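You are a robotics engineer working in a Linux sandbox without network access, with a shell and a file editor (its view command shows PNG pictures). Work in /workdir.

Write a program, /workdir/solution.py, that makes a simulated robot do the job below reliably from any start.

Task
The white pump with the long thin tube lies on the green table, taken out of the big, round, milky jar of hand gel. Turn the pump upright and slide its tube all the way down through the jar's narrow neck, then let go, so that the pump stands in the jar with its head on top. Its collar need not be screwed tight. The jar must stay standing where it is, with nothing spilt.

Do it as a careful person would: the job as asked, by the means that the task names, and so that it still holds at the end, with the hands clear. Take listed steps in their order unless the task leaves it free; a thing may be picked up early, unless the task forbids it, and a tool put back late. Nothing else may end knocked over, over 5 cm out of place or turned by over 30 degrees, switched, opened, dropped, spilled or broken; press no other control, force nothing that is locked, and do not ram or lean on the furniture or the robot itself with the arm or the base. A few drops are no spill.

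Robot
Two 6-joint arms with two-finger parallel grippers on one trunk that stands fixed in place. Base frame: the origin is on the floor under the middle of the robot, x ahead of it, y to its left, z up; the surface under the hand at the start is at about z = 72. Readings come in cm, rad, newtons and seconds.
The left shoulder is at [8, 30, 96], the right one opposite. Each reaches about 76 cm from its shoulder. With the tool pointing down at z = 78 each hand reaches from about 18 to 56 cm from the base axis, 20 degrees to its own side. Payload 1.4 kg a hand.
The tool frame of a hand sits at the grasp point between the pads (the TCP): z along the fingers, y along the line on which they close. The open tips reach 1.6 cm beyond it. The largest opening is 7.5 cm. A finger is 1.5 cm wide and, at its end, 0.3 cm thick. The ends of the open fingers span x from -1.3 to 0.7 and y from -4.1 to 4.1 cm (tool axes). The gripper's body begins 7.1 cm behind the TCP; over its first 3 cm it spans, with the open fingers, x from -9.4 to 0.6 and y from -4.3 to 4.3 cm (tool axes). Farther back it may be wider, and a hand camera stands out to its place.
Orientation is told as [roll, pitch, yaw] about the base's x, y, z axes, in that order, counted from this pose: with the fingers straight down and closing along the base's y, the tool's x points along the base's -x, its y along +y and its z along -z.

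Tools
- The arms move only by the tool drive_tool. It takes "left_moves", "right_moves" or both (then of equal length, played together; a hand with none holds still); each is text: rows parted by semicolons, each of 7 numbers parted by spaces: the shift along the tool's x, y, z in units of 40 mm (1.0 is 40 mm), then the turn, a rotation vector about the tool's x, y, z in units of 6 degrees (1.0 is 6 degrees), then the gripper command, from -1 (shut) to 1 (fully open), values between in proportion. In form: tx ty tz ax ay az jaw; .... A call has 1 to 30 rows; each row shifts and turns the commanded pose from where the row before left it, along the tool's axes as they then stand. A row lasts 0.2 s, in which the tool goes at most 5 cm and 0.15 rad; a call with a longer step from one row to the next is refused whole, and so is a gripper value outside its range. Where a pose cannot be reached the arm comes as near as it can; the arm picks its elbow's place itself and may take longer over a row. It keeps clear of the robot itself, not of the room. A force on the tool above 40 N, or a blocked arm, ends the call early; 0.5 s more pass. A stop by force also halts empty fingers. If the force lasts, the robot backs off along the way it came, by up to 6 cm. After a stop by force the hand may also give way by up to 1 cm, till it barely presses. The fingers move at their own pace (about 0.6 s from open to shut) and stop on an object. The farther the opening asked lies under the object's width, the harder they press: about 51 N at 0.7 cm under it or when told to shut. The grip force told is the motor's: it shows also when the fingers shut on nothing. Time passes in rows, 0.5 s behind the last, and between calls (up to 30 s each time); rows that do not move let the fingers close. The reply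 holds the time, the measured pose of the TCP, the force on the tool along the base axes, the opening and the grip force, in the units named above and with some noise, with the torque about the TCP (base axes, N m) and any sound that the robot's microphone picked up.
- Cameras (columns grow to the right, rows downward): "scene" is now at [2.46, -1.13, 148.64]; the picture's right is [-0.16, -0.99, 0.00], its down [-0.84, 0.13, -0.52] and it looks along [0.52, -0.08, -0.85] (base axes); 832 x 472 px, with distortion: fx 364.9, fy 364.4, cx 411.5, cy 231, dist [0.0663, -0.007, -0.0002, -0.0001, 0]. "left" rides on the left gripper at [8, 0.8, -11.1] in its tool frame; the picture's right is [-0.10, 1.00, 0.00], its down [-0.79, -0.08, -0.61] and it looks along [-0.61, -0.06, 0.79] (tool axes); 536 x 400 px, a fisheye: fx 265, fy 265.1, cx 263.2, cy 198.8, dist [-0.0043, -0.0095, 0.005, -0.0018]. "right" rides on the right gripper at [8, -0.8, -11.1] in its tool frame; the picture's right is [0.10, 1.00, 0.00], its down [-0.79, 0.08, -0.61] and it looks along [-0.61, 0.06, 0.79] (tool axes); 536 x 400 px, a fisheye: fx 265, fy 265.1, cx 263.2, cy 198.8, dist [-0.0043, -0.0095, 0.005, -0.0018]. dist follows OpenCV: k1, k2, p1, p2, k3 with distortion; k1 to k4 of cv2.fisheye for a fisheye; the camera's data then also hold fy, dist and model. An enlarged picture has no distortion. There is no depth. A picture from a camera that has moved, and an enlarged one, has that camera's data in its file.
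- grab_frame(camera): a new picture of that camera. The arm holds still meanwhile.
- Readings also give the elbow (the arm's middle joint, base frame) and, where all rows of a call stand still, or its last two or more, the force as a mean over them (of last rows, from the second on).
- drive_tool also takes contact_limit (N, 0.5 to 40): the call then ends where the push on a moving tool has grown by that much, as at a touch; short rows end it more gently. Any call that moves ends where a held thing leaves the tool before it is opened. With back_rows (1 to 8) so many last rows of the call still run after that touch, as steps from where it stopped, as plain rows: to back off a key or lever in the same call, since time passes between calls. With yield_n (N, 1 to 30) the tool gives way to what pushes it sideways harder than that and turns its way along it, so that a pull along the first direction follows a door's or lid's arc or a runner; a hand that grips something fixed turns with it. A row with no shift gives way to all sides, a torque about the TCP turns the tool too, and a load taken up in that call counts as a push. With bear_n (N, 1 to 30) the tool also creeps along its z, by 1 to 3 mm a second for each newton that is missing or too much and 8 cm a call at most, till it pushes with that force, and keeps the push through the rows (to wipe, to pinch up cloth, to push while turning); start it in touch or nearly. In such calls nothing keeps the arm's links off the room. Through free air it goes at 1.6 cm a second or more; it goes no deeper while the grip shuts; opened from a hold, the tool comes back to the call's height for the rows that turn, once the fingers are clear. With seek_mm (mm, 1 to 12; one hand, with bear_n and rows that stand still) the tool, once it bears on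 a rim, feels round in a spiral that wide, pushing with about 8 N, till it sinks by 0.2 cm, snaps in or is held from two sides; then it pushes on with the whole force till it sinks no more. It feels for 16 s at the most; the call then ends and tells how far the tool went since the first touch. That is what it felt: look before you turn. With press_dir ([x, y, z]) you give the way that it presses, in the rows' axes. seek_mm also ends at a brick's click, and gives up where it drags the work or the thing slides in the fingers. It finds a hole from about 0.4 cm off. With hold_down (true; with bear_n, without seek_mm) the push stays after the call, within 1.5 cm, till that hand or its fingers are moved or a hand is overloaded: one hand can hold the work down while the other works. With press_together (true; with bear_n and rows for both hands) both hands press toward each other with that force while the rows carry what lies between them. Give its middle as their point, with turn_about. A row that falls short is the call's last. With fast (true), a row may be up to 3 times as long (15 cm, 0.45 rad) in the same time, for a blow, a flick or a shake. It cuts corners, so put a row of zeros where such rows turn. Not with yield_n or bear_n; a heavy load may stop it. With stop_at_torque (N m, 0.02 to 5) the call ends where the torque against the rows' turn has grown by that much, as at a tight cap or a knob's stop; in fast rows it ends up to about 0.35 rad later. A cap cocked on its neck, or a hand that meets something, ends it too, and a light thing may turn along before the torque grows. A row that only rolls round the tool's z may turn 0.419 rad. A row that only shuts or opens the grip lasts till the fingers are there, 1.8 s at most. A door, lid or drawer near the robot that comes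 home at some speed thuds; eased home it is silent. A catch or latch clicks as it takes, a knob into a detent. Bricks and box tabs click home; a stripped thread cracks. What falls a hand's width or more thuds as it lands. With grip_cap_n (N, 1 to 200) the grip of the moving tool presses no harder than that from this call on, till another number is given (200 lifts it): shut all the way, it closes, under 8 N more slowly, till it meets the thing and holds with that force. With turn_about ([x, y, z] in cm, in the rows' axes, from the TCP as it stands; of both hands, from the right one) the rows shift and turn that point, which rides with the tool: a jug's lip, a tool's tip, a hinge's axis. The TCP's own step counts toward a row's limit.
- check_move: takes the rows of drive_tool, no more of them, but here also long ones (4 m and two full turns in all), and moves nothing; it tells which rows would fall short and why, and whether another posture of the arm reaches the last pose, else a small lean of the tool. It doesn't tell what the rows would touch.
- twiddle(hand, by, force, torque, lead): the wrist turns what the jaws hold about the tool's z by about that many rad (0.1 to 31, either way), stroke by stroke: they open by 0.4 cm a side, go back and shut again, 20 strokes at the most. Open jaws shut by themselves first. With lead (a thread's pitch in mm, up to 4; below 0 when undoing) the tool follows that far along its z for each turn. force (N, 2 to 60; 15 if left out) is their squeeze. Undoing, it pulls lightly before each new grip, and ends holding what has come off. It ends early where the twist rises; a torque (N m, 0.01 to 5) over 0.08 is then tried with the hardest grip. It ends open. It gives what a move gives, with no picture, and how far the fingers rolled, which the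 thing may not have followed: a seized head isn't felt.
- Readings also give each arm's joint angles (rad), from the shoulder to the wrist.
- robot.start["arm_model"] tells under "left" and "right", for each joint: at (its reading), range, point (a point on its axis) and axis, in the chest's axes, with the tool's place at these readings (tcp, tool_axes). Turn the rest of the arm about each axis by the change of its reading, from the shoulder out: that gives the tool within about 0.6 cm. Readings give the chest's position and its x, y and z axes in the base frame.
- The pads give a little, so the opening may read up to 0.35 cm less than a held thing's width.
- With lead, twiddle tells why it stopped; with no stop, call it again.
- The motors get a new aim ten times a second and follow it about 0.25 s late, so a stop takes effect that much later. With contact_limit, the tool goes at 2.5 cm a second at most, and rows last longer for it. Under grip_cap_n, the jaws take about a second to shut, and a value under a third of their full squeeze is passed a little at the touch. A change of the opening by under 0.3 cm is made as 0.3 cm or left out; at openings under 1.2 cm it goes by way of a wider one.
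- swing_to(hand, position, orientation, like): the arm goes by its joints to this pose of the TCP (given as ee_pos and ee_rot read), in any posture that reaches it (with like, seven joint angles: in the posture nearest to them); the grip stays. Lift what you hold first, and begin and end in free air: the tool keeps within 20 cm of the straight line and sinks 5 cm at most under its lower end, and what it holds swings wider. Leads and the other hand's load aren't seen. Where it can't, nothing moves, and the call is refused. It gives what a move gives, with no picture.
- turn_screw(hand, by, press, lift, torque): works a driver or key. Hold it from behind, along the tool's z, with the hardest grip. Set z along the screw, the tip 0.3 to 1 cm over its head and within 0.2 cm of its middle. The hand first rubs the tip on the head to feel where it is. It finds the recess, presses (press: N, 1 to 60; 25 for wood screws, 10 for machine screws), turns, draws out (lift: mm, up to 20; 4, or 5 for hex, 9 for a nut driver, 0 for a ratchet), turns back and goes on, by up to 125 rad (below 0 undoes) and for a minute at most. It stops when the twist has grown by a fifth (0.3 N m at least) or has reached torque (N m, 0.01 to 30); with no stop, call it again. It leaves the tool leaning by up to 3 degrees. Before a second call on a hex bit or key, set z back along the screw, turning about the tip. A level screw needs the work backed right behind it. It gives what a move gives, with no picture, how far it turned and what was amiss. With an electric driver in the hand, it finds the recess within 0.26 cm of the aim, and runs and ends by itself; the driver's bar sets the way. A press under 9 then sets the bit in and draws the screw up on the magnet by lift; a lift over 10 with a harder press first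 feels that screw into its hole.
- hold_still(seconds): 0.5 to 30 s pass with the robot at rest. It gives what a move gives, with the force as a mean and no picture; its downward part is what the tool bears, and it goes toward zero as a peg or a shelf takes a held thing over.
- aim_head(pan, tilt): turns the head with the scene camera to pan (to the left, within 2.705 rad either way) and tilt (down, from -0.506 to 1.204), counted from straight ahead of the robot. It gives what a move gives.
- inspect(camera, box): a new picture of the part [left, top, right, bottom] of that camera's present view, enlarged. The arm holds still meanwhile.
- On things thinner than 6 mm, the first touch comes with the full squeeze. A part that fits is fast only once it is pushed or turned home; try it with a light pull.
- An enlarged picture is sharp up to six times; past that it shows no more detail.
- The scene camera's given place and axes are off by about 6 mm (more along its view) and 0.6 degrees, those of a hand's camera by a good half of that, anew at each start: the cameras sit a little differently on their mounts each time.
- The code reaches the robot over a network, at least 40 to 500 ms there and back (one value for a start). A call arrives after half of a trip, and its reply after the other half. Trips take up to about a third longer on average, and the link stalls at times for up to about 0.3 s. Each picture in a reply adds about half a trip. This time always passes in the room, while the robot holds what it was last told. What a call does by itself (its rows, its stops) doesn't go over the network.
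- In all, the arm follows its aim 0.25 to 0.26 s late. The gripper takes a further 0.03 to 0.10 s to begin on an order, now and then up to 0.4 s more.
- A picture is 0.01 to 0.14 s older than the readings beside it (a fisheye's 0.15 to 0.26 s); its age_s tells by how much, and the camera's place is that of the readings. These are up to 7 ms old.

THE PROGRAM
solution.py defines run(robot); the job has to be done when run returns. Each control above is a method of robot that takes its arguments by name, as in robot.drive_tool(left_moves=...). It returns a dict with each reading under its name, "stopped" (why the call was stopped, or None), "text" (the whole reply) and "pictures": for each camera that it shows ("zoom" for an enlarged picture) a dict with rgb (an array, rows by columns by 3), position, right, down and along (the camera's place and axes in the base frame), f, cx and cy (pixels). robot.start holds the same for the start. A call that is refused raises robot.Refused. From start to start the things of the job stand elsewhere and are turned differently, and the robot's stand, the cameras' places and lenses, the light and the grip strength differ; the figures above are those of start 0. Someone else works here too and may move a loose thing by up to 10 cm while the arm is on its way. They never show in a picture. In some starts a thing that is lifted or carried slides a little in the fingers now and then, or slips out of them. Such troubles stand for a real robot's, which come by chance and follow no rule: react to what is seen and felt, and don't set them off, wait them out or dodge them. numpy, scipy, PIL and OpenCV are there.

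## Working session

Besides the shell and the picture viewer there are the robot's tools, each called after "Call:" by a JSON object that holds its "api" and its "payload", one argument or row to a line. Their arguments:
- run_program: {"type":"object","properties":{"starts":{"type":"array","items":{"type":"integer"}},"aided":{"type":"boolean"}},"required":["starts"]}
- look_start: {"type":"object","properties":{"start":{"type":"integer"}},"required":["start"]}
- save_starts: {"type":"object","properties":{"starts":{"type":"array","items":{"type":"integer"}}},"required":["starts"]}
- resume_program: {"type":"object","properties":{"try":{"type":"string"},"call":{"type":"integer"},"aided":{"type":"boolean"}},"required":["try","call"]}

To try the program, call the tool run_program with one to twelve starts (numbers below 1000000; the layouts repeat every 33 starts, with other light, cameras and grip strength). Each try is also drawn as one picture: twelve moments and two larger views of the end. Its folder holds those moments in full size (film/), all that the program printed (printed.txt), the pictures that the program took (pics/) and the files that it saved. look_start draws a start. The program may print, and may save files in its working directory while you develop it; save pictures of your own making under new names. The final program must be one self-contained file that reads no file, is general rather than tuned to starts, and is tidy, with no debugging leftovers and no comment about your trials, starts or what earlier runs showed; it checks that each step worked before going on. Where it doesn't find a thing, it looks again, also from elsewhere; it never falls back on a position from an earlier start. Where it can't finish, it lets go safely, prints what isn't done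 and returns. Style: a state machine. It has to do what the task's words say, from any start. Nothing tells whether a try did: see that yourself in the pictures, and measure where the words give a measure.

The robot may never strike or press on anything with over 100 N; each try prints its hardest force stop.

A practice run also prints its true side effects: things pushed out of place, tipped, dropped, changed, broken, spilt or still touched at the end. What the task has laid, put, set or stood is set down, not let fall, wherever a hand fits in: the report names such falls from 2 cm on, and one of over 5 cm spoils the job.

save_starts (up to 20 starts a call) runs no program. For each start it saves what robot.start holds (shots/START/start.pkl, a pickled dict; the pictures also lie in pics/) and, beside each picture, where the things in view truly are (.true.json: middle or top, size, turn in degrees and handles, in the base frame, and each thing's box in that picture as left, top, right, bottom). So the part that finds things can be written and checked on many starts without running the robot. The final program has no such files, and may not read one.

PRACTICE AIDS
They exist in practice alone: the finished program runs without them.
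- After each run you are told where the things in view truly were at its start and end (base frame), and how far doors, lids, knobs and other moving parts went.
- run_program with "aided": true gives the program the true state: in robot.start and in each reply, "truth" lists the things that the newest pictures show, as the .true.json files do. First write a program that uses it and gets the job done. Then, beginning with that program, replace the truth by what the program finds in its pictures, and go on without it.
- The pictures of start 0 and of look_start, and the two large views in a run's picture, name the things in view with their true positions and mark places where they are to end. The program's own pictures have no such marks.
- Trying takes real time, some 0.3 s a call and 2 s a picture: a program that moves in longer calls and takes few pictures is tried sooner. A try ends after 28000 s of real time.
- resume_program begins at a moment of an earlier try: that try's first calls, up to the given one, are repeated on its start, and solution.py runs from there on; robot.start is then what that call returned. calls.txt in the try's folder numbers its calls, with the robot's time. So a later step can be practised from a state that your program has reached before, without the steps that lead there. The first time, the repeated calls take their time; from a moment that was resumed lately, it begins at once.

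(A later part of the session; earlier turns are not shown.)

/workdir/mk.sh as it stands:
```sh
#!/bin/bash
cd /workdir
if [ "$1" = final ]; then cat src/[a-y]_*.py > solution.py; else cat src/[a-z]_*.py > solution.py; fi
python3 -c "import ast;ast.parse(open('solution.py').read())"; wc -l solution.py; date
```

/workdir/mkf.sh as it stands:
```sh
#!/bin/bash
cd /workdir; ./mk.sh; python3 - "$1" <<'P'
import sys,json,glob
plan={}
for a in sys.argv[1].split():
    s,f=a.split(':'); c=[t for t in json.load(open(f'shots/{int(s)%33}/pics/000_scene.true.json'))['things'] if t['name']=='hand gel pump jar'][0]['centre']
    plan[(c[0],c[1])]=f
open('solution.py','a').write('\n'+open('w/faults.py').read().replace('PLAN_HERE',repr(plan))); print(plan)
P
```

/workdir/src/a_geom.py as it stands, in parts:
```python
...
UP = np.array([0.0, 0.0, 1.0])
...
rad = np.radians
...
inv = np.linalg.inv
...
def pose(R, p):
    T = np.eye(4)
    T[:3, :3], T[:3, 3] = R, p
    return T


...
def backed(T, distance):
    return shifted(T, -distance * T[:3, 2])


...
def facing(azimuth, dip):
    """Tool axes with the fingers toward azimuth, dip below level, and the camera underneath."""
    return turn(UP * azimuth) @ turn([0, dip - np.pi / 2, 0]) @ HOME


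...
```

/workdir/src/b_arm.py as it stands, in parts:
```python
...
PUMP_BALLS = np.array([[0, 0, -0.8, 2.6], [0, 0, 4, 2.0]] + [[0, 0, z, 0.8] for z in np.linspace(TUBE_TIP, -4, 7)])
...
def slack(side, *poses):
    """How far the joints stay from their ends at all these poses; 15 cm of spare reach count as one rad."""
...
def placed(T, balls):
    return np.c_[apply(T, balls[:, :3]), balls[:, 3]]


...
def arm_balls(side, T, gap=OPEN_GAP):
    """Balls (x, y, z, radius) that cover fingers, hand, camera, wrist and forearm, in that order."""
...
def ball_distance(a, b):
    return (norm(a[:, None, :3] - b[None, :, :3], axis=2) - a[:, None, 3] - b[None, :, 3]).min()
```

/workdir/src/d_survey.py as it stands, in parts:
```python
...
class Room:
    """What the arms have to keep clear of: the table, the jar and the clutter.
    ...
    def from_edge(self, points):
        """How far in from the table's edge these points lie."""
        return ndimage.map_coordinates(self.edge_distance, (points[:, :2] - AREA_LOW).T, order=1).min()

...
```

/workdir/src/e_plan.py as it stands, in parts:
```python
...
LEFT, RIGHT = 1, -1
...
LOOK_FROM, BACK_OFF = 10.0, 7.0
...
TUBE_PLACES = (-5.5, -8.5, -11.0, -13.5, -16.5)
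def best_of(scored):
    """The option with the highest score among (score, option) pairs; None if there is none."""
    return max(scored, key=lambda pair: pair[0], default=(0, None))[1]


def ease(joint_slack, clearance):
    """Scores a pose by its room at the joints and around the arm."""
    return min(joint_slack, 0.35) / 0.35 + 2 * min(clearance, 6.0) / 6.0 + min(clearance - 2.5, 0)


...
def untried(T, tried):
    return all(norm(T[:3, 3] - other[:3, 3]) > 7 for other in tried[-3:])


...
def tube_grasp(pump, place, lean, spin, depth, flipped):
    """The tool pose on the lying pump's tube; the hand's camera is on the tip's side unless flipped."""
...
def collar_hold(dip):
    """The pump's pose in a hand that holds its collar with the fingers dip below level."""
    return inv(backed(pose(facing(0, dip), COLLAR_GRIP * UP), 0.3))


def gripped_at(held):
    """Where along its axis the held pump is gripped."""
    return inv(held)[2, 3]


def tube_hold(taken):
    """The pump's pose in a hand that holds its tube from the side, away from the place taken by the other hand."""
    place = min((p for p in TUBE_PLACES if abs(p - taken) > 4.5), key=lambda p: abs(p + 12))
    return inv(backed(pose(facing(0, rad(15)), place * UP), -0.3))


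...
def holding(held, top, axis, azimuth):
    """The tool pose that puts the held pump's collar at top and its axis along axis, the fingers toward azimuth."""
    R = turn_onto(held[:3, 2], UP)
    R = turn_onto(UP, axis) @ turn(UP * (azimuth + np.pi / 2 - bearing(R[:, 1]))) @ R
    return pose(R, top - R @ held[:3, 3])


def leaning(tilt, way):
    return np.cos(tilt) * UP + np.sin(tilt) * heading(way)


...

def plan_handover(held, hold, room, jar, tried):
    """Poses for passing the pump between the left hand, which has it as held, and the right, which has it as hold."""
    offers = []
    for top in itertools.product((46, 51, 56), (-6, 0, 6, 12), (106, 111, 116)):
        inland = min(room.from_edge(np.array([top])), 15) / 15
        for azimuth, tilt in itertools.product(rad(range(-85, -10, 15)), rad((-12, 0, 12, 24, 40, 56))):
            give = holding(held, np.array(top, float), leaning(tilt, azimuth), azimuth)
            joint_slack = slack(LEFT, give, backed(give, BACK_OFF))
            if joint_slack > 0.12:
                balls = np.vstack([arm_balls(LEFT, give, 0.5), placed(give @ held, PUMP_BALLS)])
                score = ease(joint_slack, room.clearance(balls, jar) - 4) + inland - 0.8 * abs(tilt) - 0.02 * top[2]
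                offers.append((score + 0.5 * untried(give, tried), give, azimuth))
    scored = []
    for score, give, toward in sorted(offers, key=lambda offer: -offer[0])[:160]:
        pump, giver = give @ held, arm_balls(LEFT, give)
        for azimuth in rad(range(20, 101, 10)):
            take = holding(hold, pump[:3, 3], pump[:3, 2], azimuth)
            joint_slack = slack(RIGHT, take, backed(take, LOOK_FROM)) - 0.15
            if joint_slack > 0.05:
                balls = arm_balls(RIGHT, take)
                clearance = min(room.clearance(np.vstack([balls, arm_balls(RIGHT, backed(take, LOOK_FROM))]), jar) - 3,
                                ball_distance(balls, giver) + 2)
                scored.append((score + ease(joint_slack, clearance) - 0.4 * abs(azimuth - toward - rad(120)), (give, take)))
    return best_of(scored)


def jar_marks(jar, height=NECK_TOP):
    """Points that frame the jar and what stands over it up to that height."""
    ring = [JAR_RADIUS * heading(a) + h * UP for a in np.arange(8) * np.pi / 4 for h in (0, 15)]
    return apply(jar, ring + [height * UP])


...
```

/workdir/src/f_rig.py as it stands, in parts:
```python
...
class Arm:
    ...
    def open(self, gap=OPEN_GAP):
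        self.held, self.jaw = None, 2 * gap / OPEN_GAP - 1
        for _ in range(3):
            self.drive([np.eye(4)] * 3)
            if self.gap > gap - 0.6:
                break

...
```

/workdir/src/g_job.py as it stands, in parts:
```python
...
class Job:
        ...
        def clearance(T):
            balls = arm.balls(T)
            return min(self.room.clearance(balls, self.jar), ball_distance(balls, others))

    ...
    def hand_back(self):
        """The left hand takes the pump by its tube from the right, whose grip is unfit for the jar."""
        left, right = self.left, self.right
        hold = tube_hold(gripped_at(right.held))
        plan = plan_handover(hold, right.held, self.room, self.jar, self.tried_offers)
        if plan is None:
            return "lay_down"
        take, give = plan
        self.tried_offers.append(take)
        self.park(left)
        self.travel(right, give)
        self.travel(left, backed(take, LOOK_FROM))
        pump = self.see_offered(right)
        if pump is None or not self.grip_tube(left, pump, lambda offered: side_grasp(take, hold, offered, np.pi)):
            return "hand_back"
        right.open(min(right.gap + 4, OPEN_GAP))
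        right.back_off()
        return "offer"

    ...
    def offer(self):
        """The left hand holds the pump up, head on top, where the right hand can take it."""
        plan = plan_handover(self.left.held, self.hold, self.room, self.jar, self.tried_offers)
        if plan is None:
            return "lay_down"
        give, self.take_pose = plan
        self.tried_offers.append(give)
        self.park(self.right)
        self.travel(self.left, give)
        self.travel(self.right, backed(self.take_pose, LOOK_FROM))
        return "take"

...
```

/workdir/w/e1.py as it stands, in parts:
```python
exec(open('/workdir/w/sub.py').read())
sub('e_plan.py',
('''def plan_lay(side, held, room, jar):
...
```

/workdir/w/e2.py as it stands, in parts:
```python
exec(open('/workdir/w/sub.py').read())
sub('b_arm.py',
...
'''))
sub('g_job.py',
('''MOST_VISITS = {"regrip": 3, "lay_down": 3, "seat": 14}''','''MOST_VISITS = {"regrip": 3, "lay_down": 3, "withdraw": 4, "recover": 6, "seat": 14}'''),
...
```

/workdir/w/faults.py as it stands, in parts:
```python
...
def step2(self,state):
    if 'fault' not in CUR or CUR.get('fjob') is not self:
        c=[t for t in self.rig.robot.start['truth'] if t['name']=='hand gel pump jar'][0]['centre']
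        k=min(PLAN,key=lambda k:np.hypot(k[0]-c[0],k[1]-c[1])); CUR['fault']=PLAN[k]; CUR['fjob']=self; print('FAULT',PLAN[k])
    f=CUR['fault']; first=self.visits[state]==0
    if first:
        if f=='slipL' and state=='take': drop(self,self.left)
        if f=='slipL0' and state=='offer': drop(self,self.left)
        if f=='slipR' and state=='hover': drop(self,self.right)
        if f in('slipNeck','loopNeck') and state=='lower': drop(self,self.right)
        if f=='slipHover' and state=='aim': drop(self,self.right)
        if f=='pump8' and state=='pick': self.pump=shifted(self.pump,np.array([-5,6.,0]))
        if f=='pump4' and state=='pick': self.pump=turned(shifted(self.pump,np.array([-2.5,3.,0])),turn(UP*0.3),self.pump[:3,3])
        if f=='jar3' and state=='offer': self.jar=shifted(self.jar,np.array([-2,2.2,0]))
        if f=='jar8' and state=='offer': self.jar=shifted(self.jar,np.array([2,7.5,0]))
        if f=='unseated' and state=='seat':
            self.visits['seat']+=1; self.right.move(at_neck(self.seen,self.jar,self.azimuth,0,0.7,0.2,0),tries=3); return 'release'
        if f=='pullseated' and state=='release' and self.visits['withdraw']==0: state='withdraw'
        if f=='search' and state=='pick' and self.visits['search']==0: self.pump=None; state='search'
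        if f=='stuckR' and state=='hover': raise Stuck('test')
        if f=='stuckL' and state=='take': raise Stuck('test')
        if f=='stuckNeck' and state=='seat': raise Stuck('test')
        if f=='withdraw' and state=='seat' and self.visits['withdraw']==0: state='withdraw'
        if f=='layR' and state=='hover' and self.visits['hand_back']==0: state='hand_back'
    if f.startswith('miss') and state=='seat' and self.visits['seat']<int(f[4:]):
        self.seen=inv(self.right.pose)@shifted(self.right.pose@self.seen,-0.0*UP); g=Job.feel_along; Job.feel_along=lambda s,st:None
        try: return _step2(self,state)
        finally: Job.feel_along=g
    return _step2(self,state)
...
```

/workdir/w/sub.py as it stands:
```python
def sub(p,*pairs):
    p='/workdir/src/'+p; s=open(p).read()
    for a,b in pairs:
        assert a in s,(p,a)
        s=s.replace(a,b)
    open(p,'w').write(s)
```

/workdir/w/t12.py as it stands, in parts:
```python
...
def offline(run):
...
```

```bash
cd /workdir && python3 - <<'P'
exec(open('w/sub.py').read())
sub('e_plan.py',
('''def tube_hold(taken):
    """The pump's pose in a hand that holds its tube from the side, away from the place taken by the other hand."""
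    place = min((p for p in TUBE_PLACES if abs(p - taken) > 4.5), key=lambda p: abs(p + 12))
    return inv(backed(pose(facing(0, rad(15)), place * UP), -0.3))
''','''def tube_holds(taken):
    """Poses of the pump in a hand that holds its tube from the side, away from the place taken by the other hand."""
    places = sorted((p for p in TUBE_PLACES if abs(p - taken) > 4.5), key=lambda p: abs(p + 12))
    return [inv(backed(pose(facing(0, dip), place * UP), -0.3)) for dip in rad((10, -25, 35)) for place in places[:3]]
'''),
('''                clearance = min(room.clearance(np.vstack([balls, arm_balls(RIGHT, backed(take, LOOK_FROM))]), jar) - 3,
                                ball_distance(balls, giver) + 2)
                scored.append((score + ease(joint_slack, clearance) - 0.4 * abs(azimuth - toward - rad(120)), (give, take)))
''','''                clearance = min(room.clearance(np.vstack([balls, arm_balls(RIGHT, backed(take, LOOK_FROM))]), jar) - 3,
                                ball_distance(balls, giver) + 2)
                if clearance > 1:
                    cost = 0.4 * abs(azimuth - toward - rad(120))
                    scored.append((score + ease(joint_slack, clearance) - cost, (give, take)))
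'''))
sub('g_job.py',
('''        hold = tube_hold(gripped_at(right.held))
        plan = plan_handover(hold, right.held, self.room, self.jar, self.tried_offers)
        if plan is None:
            return "lay_down"
''','''        for hold in tube_holds(gripped_at(right.held)):
            plan = plan_handover(hold, right.held, self.room, self.jar, self.tried_offers)
            if plan is not None:
                break
        else:
            return "lay_down"
'''))
P
cat > w/t17.py <<'P'
exec(open('/workdir/w/t12.py').read().split("if __name__=='__main__':")[0])
def desc(p,hold): return None if p is None else '%s %s d %.1f/%.1f'%((p[0]@hold)[:3,3],(p[0]@hold)[:3,2],ball_distance(arm_balls(LEFT,p[0]),arm_balls(RIGHT,p[1])),min(room.clearance(np.vstack([arm_balls(RIGHT,p[1]),arm_balls(RIGHT,backed(p[1],10))]),Je),room.clearance(arm_balls(LEFT,p[0]),Je)))
for run in sys.argv[1:]:
    s,v,Je,P,known=offline(run); room=Room(v,known); print(run,Je[:2,3])
    holds=[('collar%d'%d,collar_hold(rad(d))) for d in (-40,15,60)]+[('tube %s'%(g,),inv(tube_grasp(P,g[0],rad(g[1]),rad(g[2]),0.2,g[3]))@P) for g in ((-11,0,0,False),(-11,25,0,False),(-8.5,40,30,False),(-16.5,20,-30,False),(-11,20,0,True))]
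    for n,h in holds:
        t=time.time()
        for k,hold in enumerate(tube_holds(gripped_at(h))):
            p=plan_handover(hold,h,room,Je,[])
            if p: break
        print('  ',n,k,'%.1f %.1f'%(gripped_at(h),gripped_at(hold)),desc(p,hold),'%.1fs'%(time.time()-t))
    for dip in (-15,5,30):
        print('  forward dip',dip,[ (lambda p:'-' if p is None else '%.1f'%ball_distance(arm_balls(LEFT,p[0]),arm_balls(RIGHT,p[1])))(plan_handover(inv(tube_grasp(P,pl,rad(le),0,0.2,False))@P,collar_hold(rad(dip)),room,Je,[])) for pl in (-5.5,-8.5,-13.5) for le in (-40,-10,20,45,70)])
P
python3 w/t17.py 023_start12 023_start16
```

```text
023_start12 [53.18 -9.54]
   collar-40 8 -0.8 -8.7 None 5.5s
   collar15 0 -0.5 -11.1 [ 46.   6. 106.] [ 0. -0.  1.] d 1.6/7.9 1.0s
   collar60 0 -0.3 -11.1 [ 46.   0. 106.] [ 0.04 -0.41  0.91] d 0.7/8.3 0.6s
   tube (-11, 0, 0, False) 0 -11.0 -16.6 [ 56.   6. 116.] [-0.07  0.2   0.98] d -0.7/4.9 1.0s
   tube (-11, 25, 0, False) 5 -10.9 -5.7 None 3.6s
   tube (-8.5, 40, 30, False) 5 -8.4 -16.7 None 3.6s
   tube (-16.5, 20, -30, False) 8 -16.4 -5.7 None 5.5s
   tube (-11, 20, 0, True) 5 -11.1 -5.7 None 3.0s
  forward dip -15 ['-', '-0.4', '0.5', '2.2', '2.7', '-', '-0.1', '1.8', '2.6', '2.4', '-0.7', '2.4', '2.3', '2.5', '2.6']
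  forward dip 5 ['-0.7', '0.5', '1.8', '3.6', '4.0', '-', '0.7', '3.6', '5.5', '5.7', '-0.9', '2.3', '7.1', '7.0', '6.9']
  forward dip 30 ['-', '0.5', '1.8', '4.0', '4.0', '-', '0.5', '3.5', '5.8', '6.3', '-', '3.7', '7.7', '10.5', '11.0']
023_start16 [61.01 -6.22]
   collar-40 3 -0.8 -10.9 [ 56.  12. 111.] [ 0.75 -0.35  0.56] d 0.2/13.3 2.6s
   collar15 0 -0.5 -11.1 [ 56.  12. 106.] [ 0.07 -0.2   0.98] d 0.5/10.9 1.1s
   collar60 3 -0.3 -10.9 [ 51.  -6. 111.] [ 0.06 -0.64  0.77] d 5.9/10.6 2.5s
   tube (-11, 0, 0, False) 0 -11.0 -16.6 [ 56.  12. 116.] [ 0. -0.  1.] d -0.7/5.5 1.2s
   tube (-11, 25, 0, False) 1 -10.9 -5.6 [ 56.  12. 106.] [ 0.58 -0.27  0.77] d 1.5/14.1 1.4s
   tube (-8.5, 40, 30, False) 3 -8.4 -16.4 [ 56.  12. 116.] [ 0.75 -0.35  0.56] d -0.9/20.5 2.6s
   tube (-16.5, 20, -30, False) 0 -16.4 -11.1 [ 56.  12. 106.] [ 0.49 -0.41  0.77] d 0.8/12.3 0.7s
   tube (-11, 20, 0, True) 5 -11.1 -5.7 None 3.2s
  forward dip -15 ['-0.5', '-0.4', '0.5', '2.1', '2.7', '-', '-0.1', '2.4', '2.9', '2.4', '-0.7', '2.2', '2.5', '2.5', '2.6']
  forward dip 5 ['-0.7', '-0.4', '1.7', '3.6', '4.0', '-', '-0.1', '3.6', '5.9', '6.0', '-0.9', '2.2', '7.1', '7.3', '7.0']
  forward dip 30 ['-', '-0.2', '1.8', '4.3', '4.2', '-', '0.0', '3.9', '6.1', '6.1', '-', '2.1', '7.8', '10.5', '11.0']
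```

```bash
cd /workdir && python3 - <<'P'
s=open('src/e_plan.py').read()
a=s.index('def plan_handover'); b=s.index('def jar_marks')
s=s[:a]+'''def plan_handover(side, held, hold, room, jar, tried):
    """Poses of the hand on that side, which has the pump as held, and of the other, which is to take it as hold."""
    offers = []
    for top in itertools.product((46, 51, 56), side * np.array([-6, 0, 6, 12]), (106, 111, 116)):
        inland = min(room.from_edge(np.array([top])), 15) / 15
        for azimuth, tilt in itertools.product(side * rad(range(-85, -10, 15)), rad((-12, 0, 12, 24, 40, 56))):
            give = holding(held, np.array(top, float), leaning(tilt, azimuth), azimuth)
            joint_slack = slack(side, give, backed(give, BACK_OFF))
            if joint_slack > 0.12:
                balls = np.vstack([arm_balls(side, give, 0.5), placed(give @ held, PUMP_BALLS)])
                score = ease(joint_slack, room.clearance(balls, jar) - 4) + inland - 0.8 * abs(tilt) - 0.02 * top[2]
                offers.append((score + 0.5 * untried(give, tried), give, azimuth))
    scored = []
    for score, give, toward in sorted(offers, key=lambda offer: -offer[0])[:160]:
        pump, giver = give @ held, arm_balls(side, give)
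        for azimuth in side * rad(range(20, 101, 10)):
            take = holding(hold, pump[:3, 3], pump[:3, 2], azimuth)
            joint_slack = slack(-side, take, backed(take, LOOK_FROM)) - 0.15
            if joint_slack > 0.05:
                balls = arm_balls(-side, take)
                clearance = min(room.clearance(np.vstack([balls, arm_balls(-side, backed(take, LOOK_FROM))]), jar) - 3,
                                ball_distance(balls, giver) + 2)
                if clearance > 1:
                    cost = 0.4 * abs(abs(azimuth - toward) - rad(120))
                    scored.append((score + ease(joint_slack, clearance) - cost, (give, take)))
    return best_of(scored)


'''+s[b:]
open('src/e_plan.py','w').write(s)
exec(open('w/sub.py').read())
sub('g_job.py',('plan_handover(hold, right.held,','plan_handover(RIGHT, right.held, hold,'),('plan_handover(self.left.held,','plan_handover(LEFT, self.left.held,'),
('''        take, give = plan
        self.tried_offers.append(take)
''','''        give, take = plan
        self.tried_offers.append(give)
'''))
s=open('w/t17.py').read()
s=s.replace('p=plan_handover(hold,h,room,Je,[])','p=plan_handover(RIGHT,h,hold,room,Je,[]); p=p and p[::-1]').replace('plan_handover(inv(','plan_handover(LEFT,inv(').replace('for dip in (-15,5,30)','for dip in (5,)')
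open('w/t17.py','w').write(s)
P
python3 w/t17.py 023_start12 023_start16 023_start6
```

```text
023_start12 [53.18 -9.54]
   collar-40 0 -0.8 -11.1 [ 46.   6. 116.] [0.14 0.38 0.91] d 0.3/6.4 1.0s
   collar15 0 -0.5 -11.1 [ 46.   6. 111.] [ 0. -0.  1.] d 1.3/12.1 1.1s
   collar60 0 -0.3 -11.1 [ 46.   6. 106.] [-0.16 -0.13  0.98] d 0.5/10.7 0.3s
   tube (-11, 0, 0, False) 0 -11.0 -16.6 [ 46.   0. 116.] [0.02 0.21 0.98] d -0.2/7.8 1.1s
   tube (-11, 25, 0, False) 0 -10.9 -16.6 [ 51.  -6. 116.] [0.23 0.33 0.91] d -0.7/4.5 1.0s
   tube (-8.5, 40, 30, False) 0 -8.4 -13.6 [ 56.  -6. 116.] [0.37 0.53 0.77] d -1.0/5.8 0.9s
   tube (-16.5, 20, -30, False) 0 -16.4 -11.1 [ 56. -12. 116.] [0.64 0.53 0.56] d 1.5/7.0 1.0s
   tube (-11, 20, 0, True) 5 -11.1 -5.7 None 0.8s
  forward dip 5 ['-0.7', '0.5', '1.8', '3.6', '4.0', '-', '0.7', '3.6', '5.5', '5.7', '-0.9', '2.3', '7.1', '7.0', '6.9']
023_start16 [61.01 -6.22]
   collar-40 0 -0.8 -11.1 [ 51.   6. 116.] [0.14 0.38 0.91] d 0.3/3.7 1.0s
   collar15 0 -0.5 -11.1 [ 56.   6. 116.] [-0.12 -0.17  0.98] d 0.5/8.7 1.1s
   collar60 0 -0.3 -11.1 [ 46.   6. 106.] [-0.16 -0.13  0.98] d 0.5/12.4 0.3s
   tube (-11, 0, 0, False) 0 -11.0 -16.6 [ 46.   6. 116.] [ 0. -0.  1.] d -0.7/5.1 1.1s
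   tube (-11, 25, 0, False) 1 -10.9 -5.6 [ 56.   6. 116.] [0.31 0.26 0.91] d 2.0/9.2 2.1s
   tube (-8.5, 40, 30, False) 0 -8.4 -13.6 [ 51.   6. 116.] [0.23 0.33 0.91] d -1.0/6.6 1.1s
   tube (-16.5, 20, -30, False) 0 -16.4 -11.1 [ 51.   6. 111.] [0.31 0.26 0.91] d 1.4/8.8 1.0s
   tube (-11, 20, 0, True) 5 -11.1 -5.7 None 0.8s
  forward dip 5 ['-0.7', '-0.4', '1.7', '3.6', '4.0', '-', '-0.1', '3.6', '5.9', '6.0', '-0.9', '2.2', '7.1', '7.3', '7.0']
023_start6 [43.38 -1.36]
   collar-40 0 -0.8 -11.1 [ 56.   6. 116.] [0.04 0.41 0.91] d 0.6/6.8 0.9s
   collar15 0 -0.5 -11.1 [ 56.  -6. 116.] [ 0. -0.  1.] d 0.6/9.0 1.2s
   collar60 0 -0.3 -11.1 [ 56. -12. 106.] [-0.19 -0.09  0.98] d 0.4/6.4 0.3s
   tube (-11, 0, 0, False) 0 -11.0 -16.6 [ 56.  -6. 116.] [ 0. -0.  1.] d -0.7/5.1 1.1s
   tube (-11, 25, 0, False) 1 -10.9 -5.6 [ 56.   0. 116.] [0.22 0.6  0.77] d 2.5/7.9 1.8s
   tube (-8.5, 40, 30, False) 0 -8.4 -13.6 [ 56.   6. 116.] [0.14 0.38 0.91] d -0.7/1.7 0.8s
   tube (-16.5, 20, -30, False) 0 -16.4 -11.1 [ 51.   6. 116.] [0.06 0.64 0.77] d 1.4/5.7 0.9s
   tube (-11, 20, 0, True) 5 -11.1 -5.7 None 0.8s
  forward dip 5 ['-0.7', '-0.2', '1.7', '3.6', '4.0', '-', '-0.1', '3.6', '5.5', '5.7', '-0.9', '2.2', '7.3', '7.0', '7.0']
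```

```bash
cd /workdir && python3 - <<'P'
s=open('w/faults.py').read()
s=s.replace("        if f=='stuckR'","        if f=='pickR' and state=='offer' and self.visits['lay_down']==0: state='lay_down'; CUR['noleft']=True\n        if f=='stuckR'")
s=s.replace("    f=CUR['fault']; first","    if state=='hand_back' or self.visits['survey']==0: CUR['noleft']=False\n    f=CUR['fault']; first")
s+='''
_pp=plan_pick
def plan_pick(side,*a,**k):
    if side==LEFT and CUR.get('noleft') and any(_pp(RIGHT,*a[:3],fl,True) for fl in (False,True)): return None
    return _pp(side,*a,**k)
'''
open('w/faults.py','w').write(s)
P
./mkf.sh "12:stuckR 16:layR 3:slipNeck 11:pickR 1:pickR 5:miss3 2:slipHover 9:slipR 20:pickR 24:layR"
```

```text
1651 solution.py
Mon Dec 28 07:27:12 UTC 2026
{(53.3, -9.5): 'stuckR', (60.5, -6.3): 'layR', (55.6, -18.2): 'slipNeck', (65.8, -14.8): 'pickR', (74.0, -11.6): 'pickR', (59.8, -8.1): 'miss3', (57.9, -1.8): 'slipHover', (62.1, -2.0): 'slipR', (71.3, -11.3): 'pickR', (61.9, -8.8): 'layR'}
```

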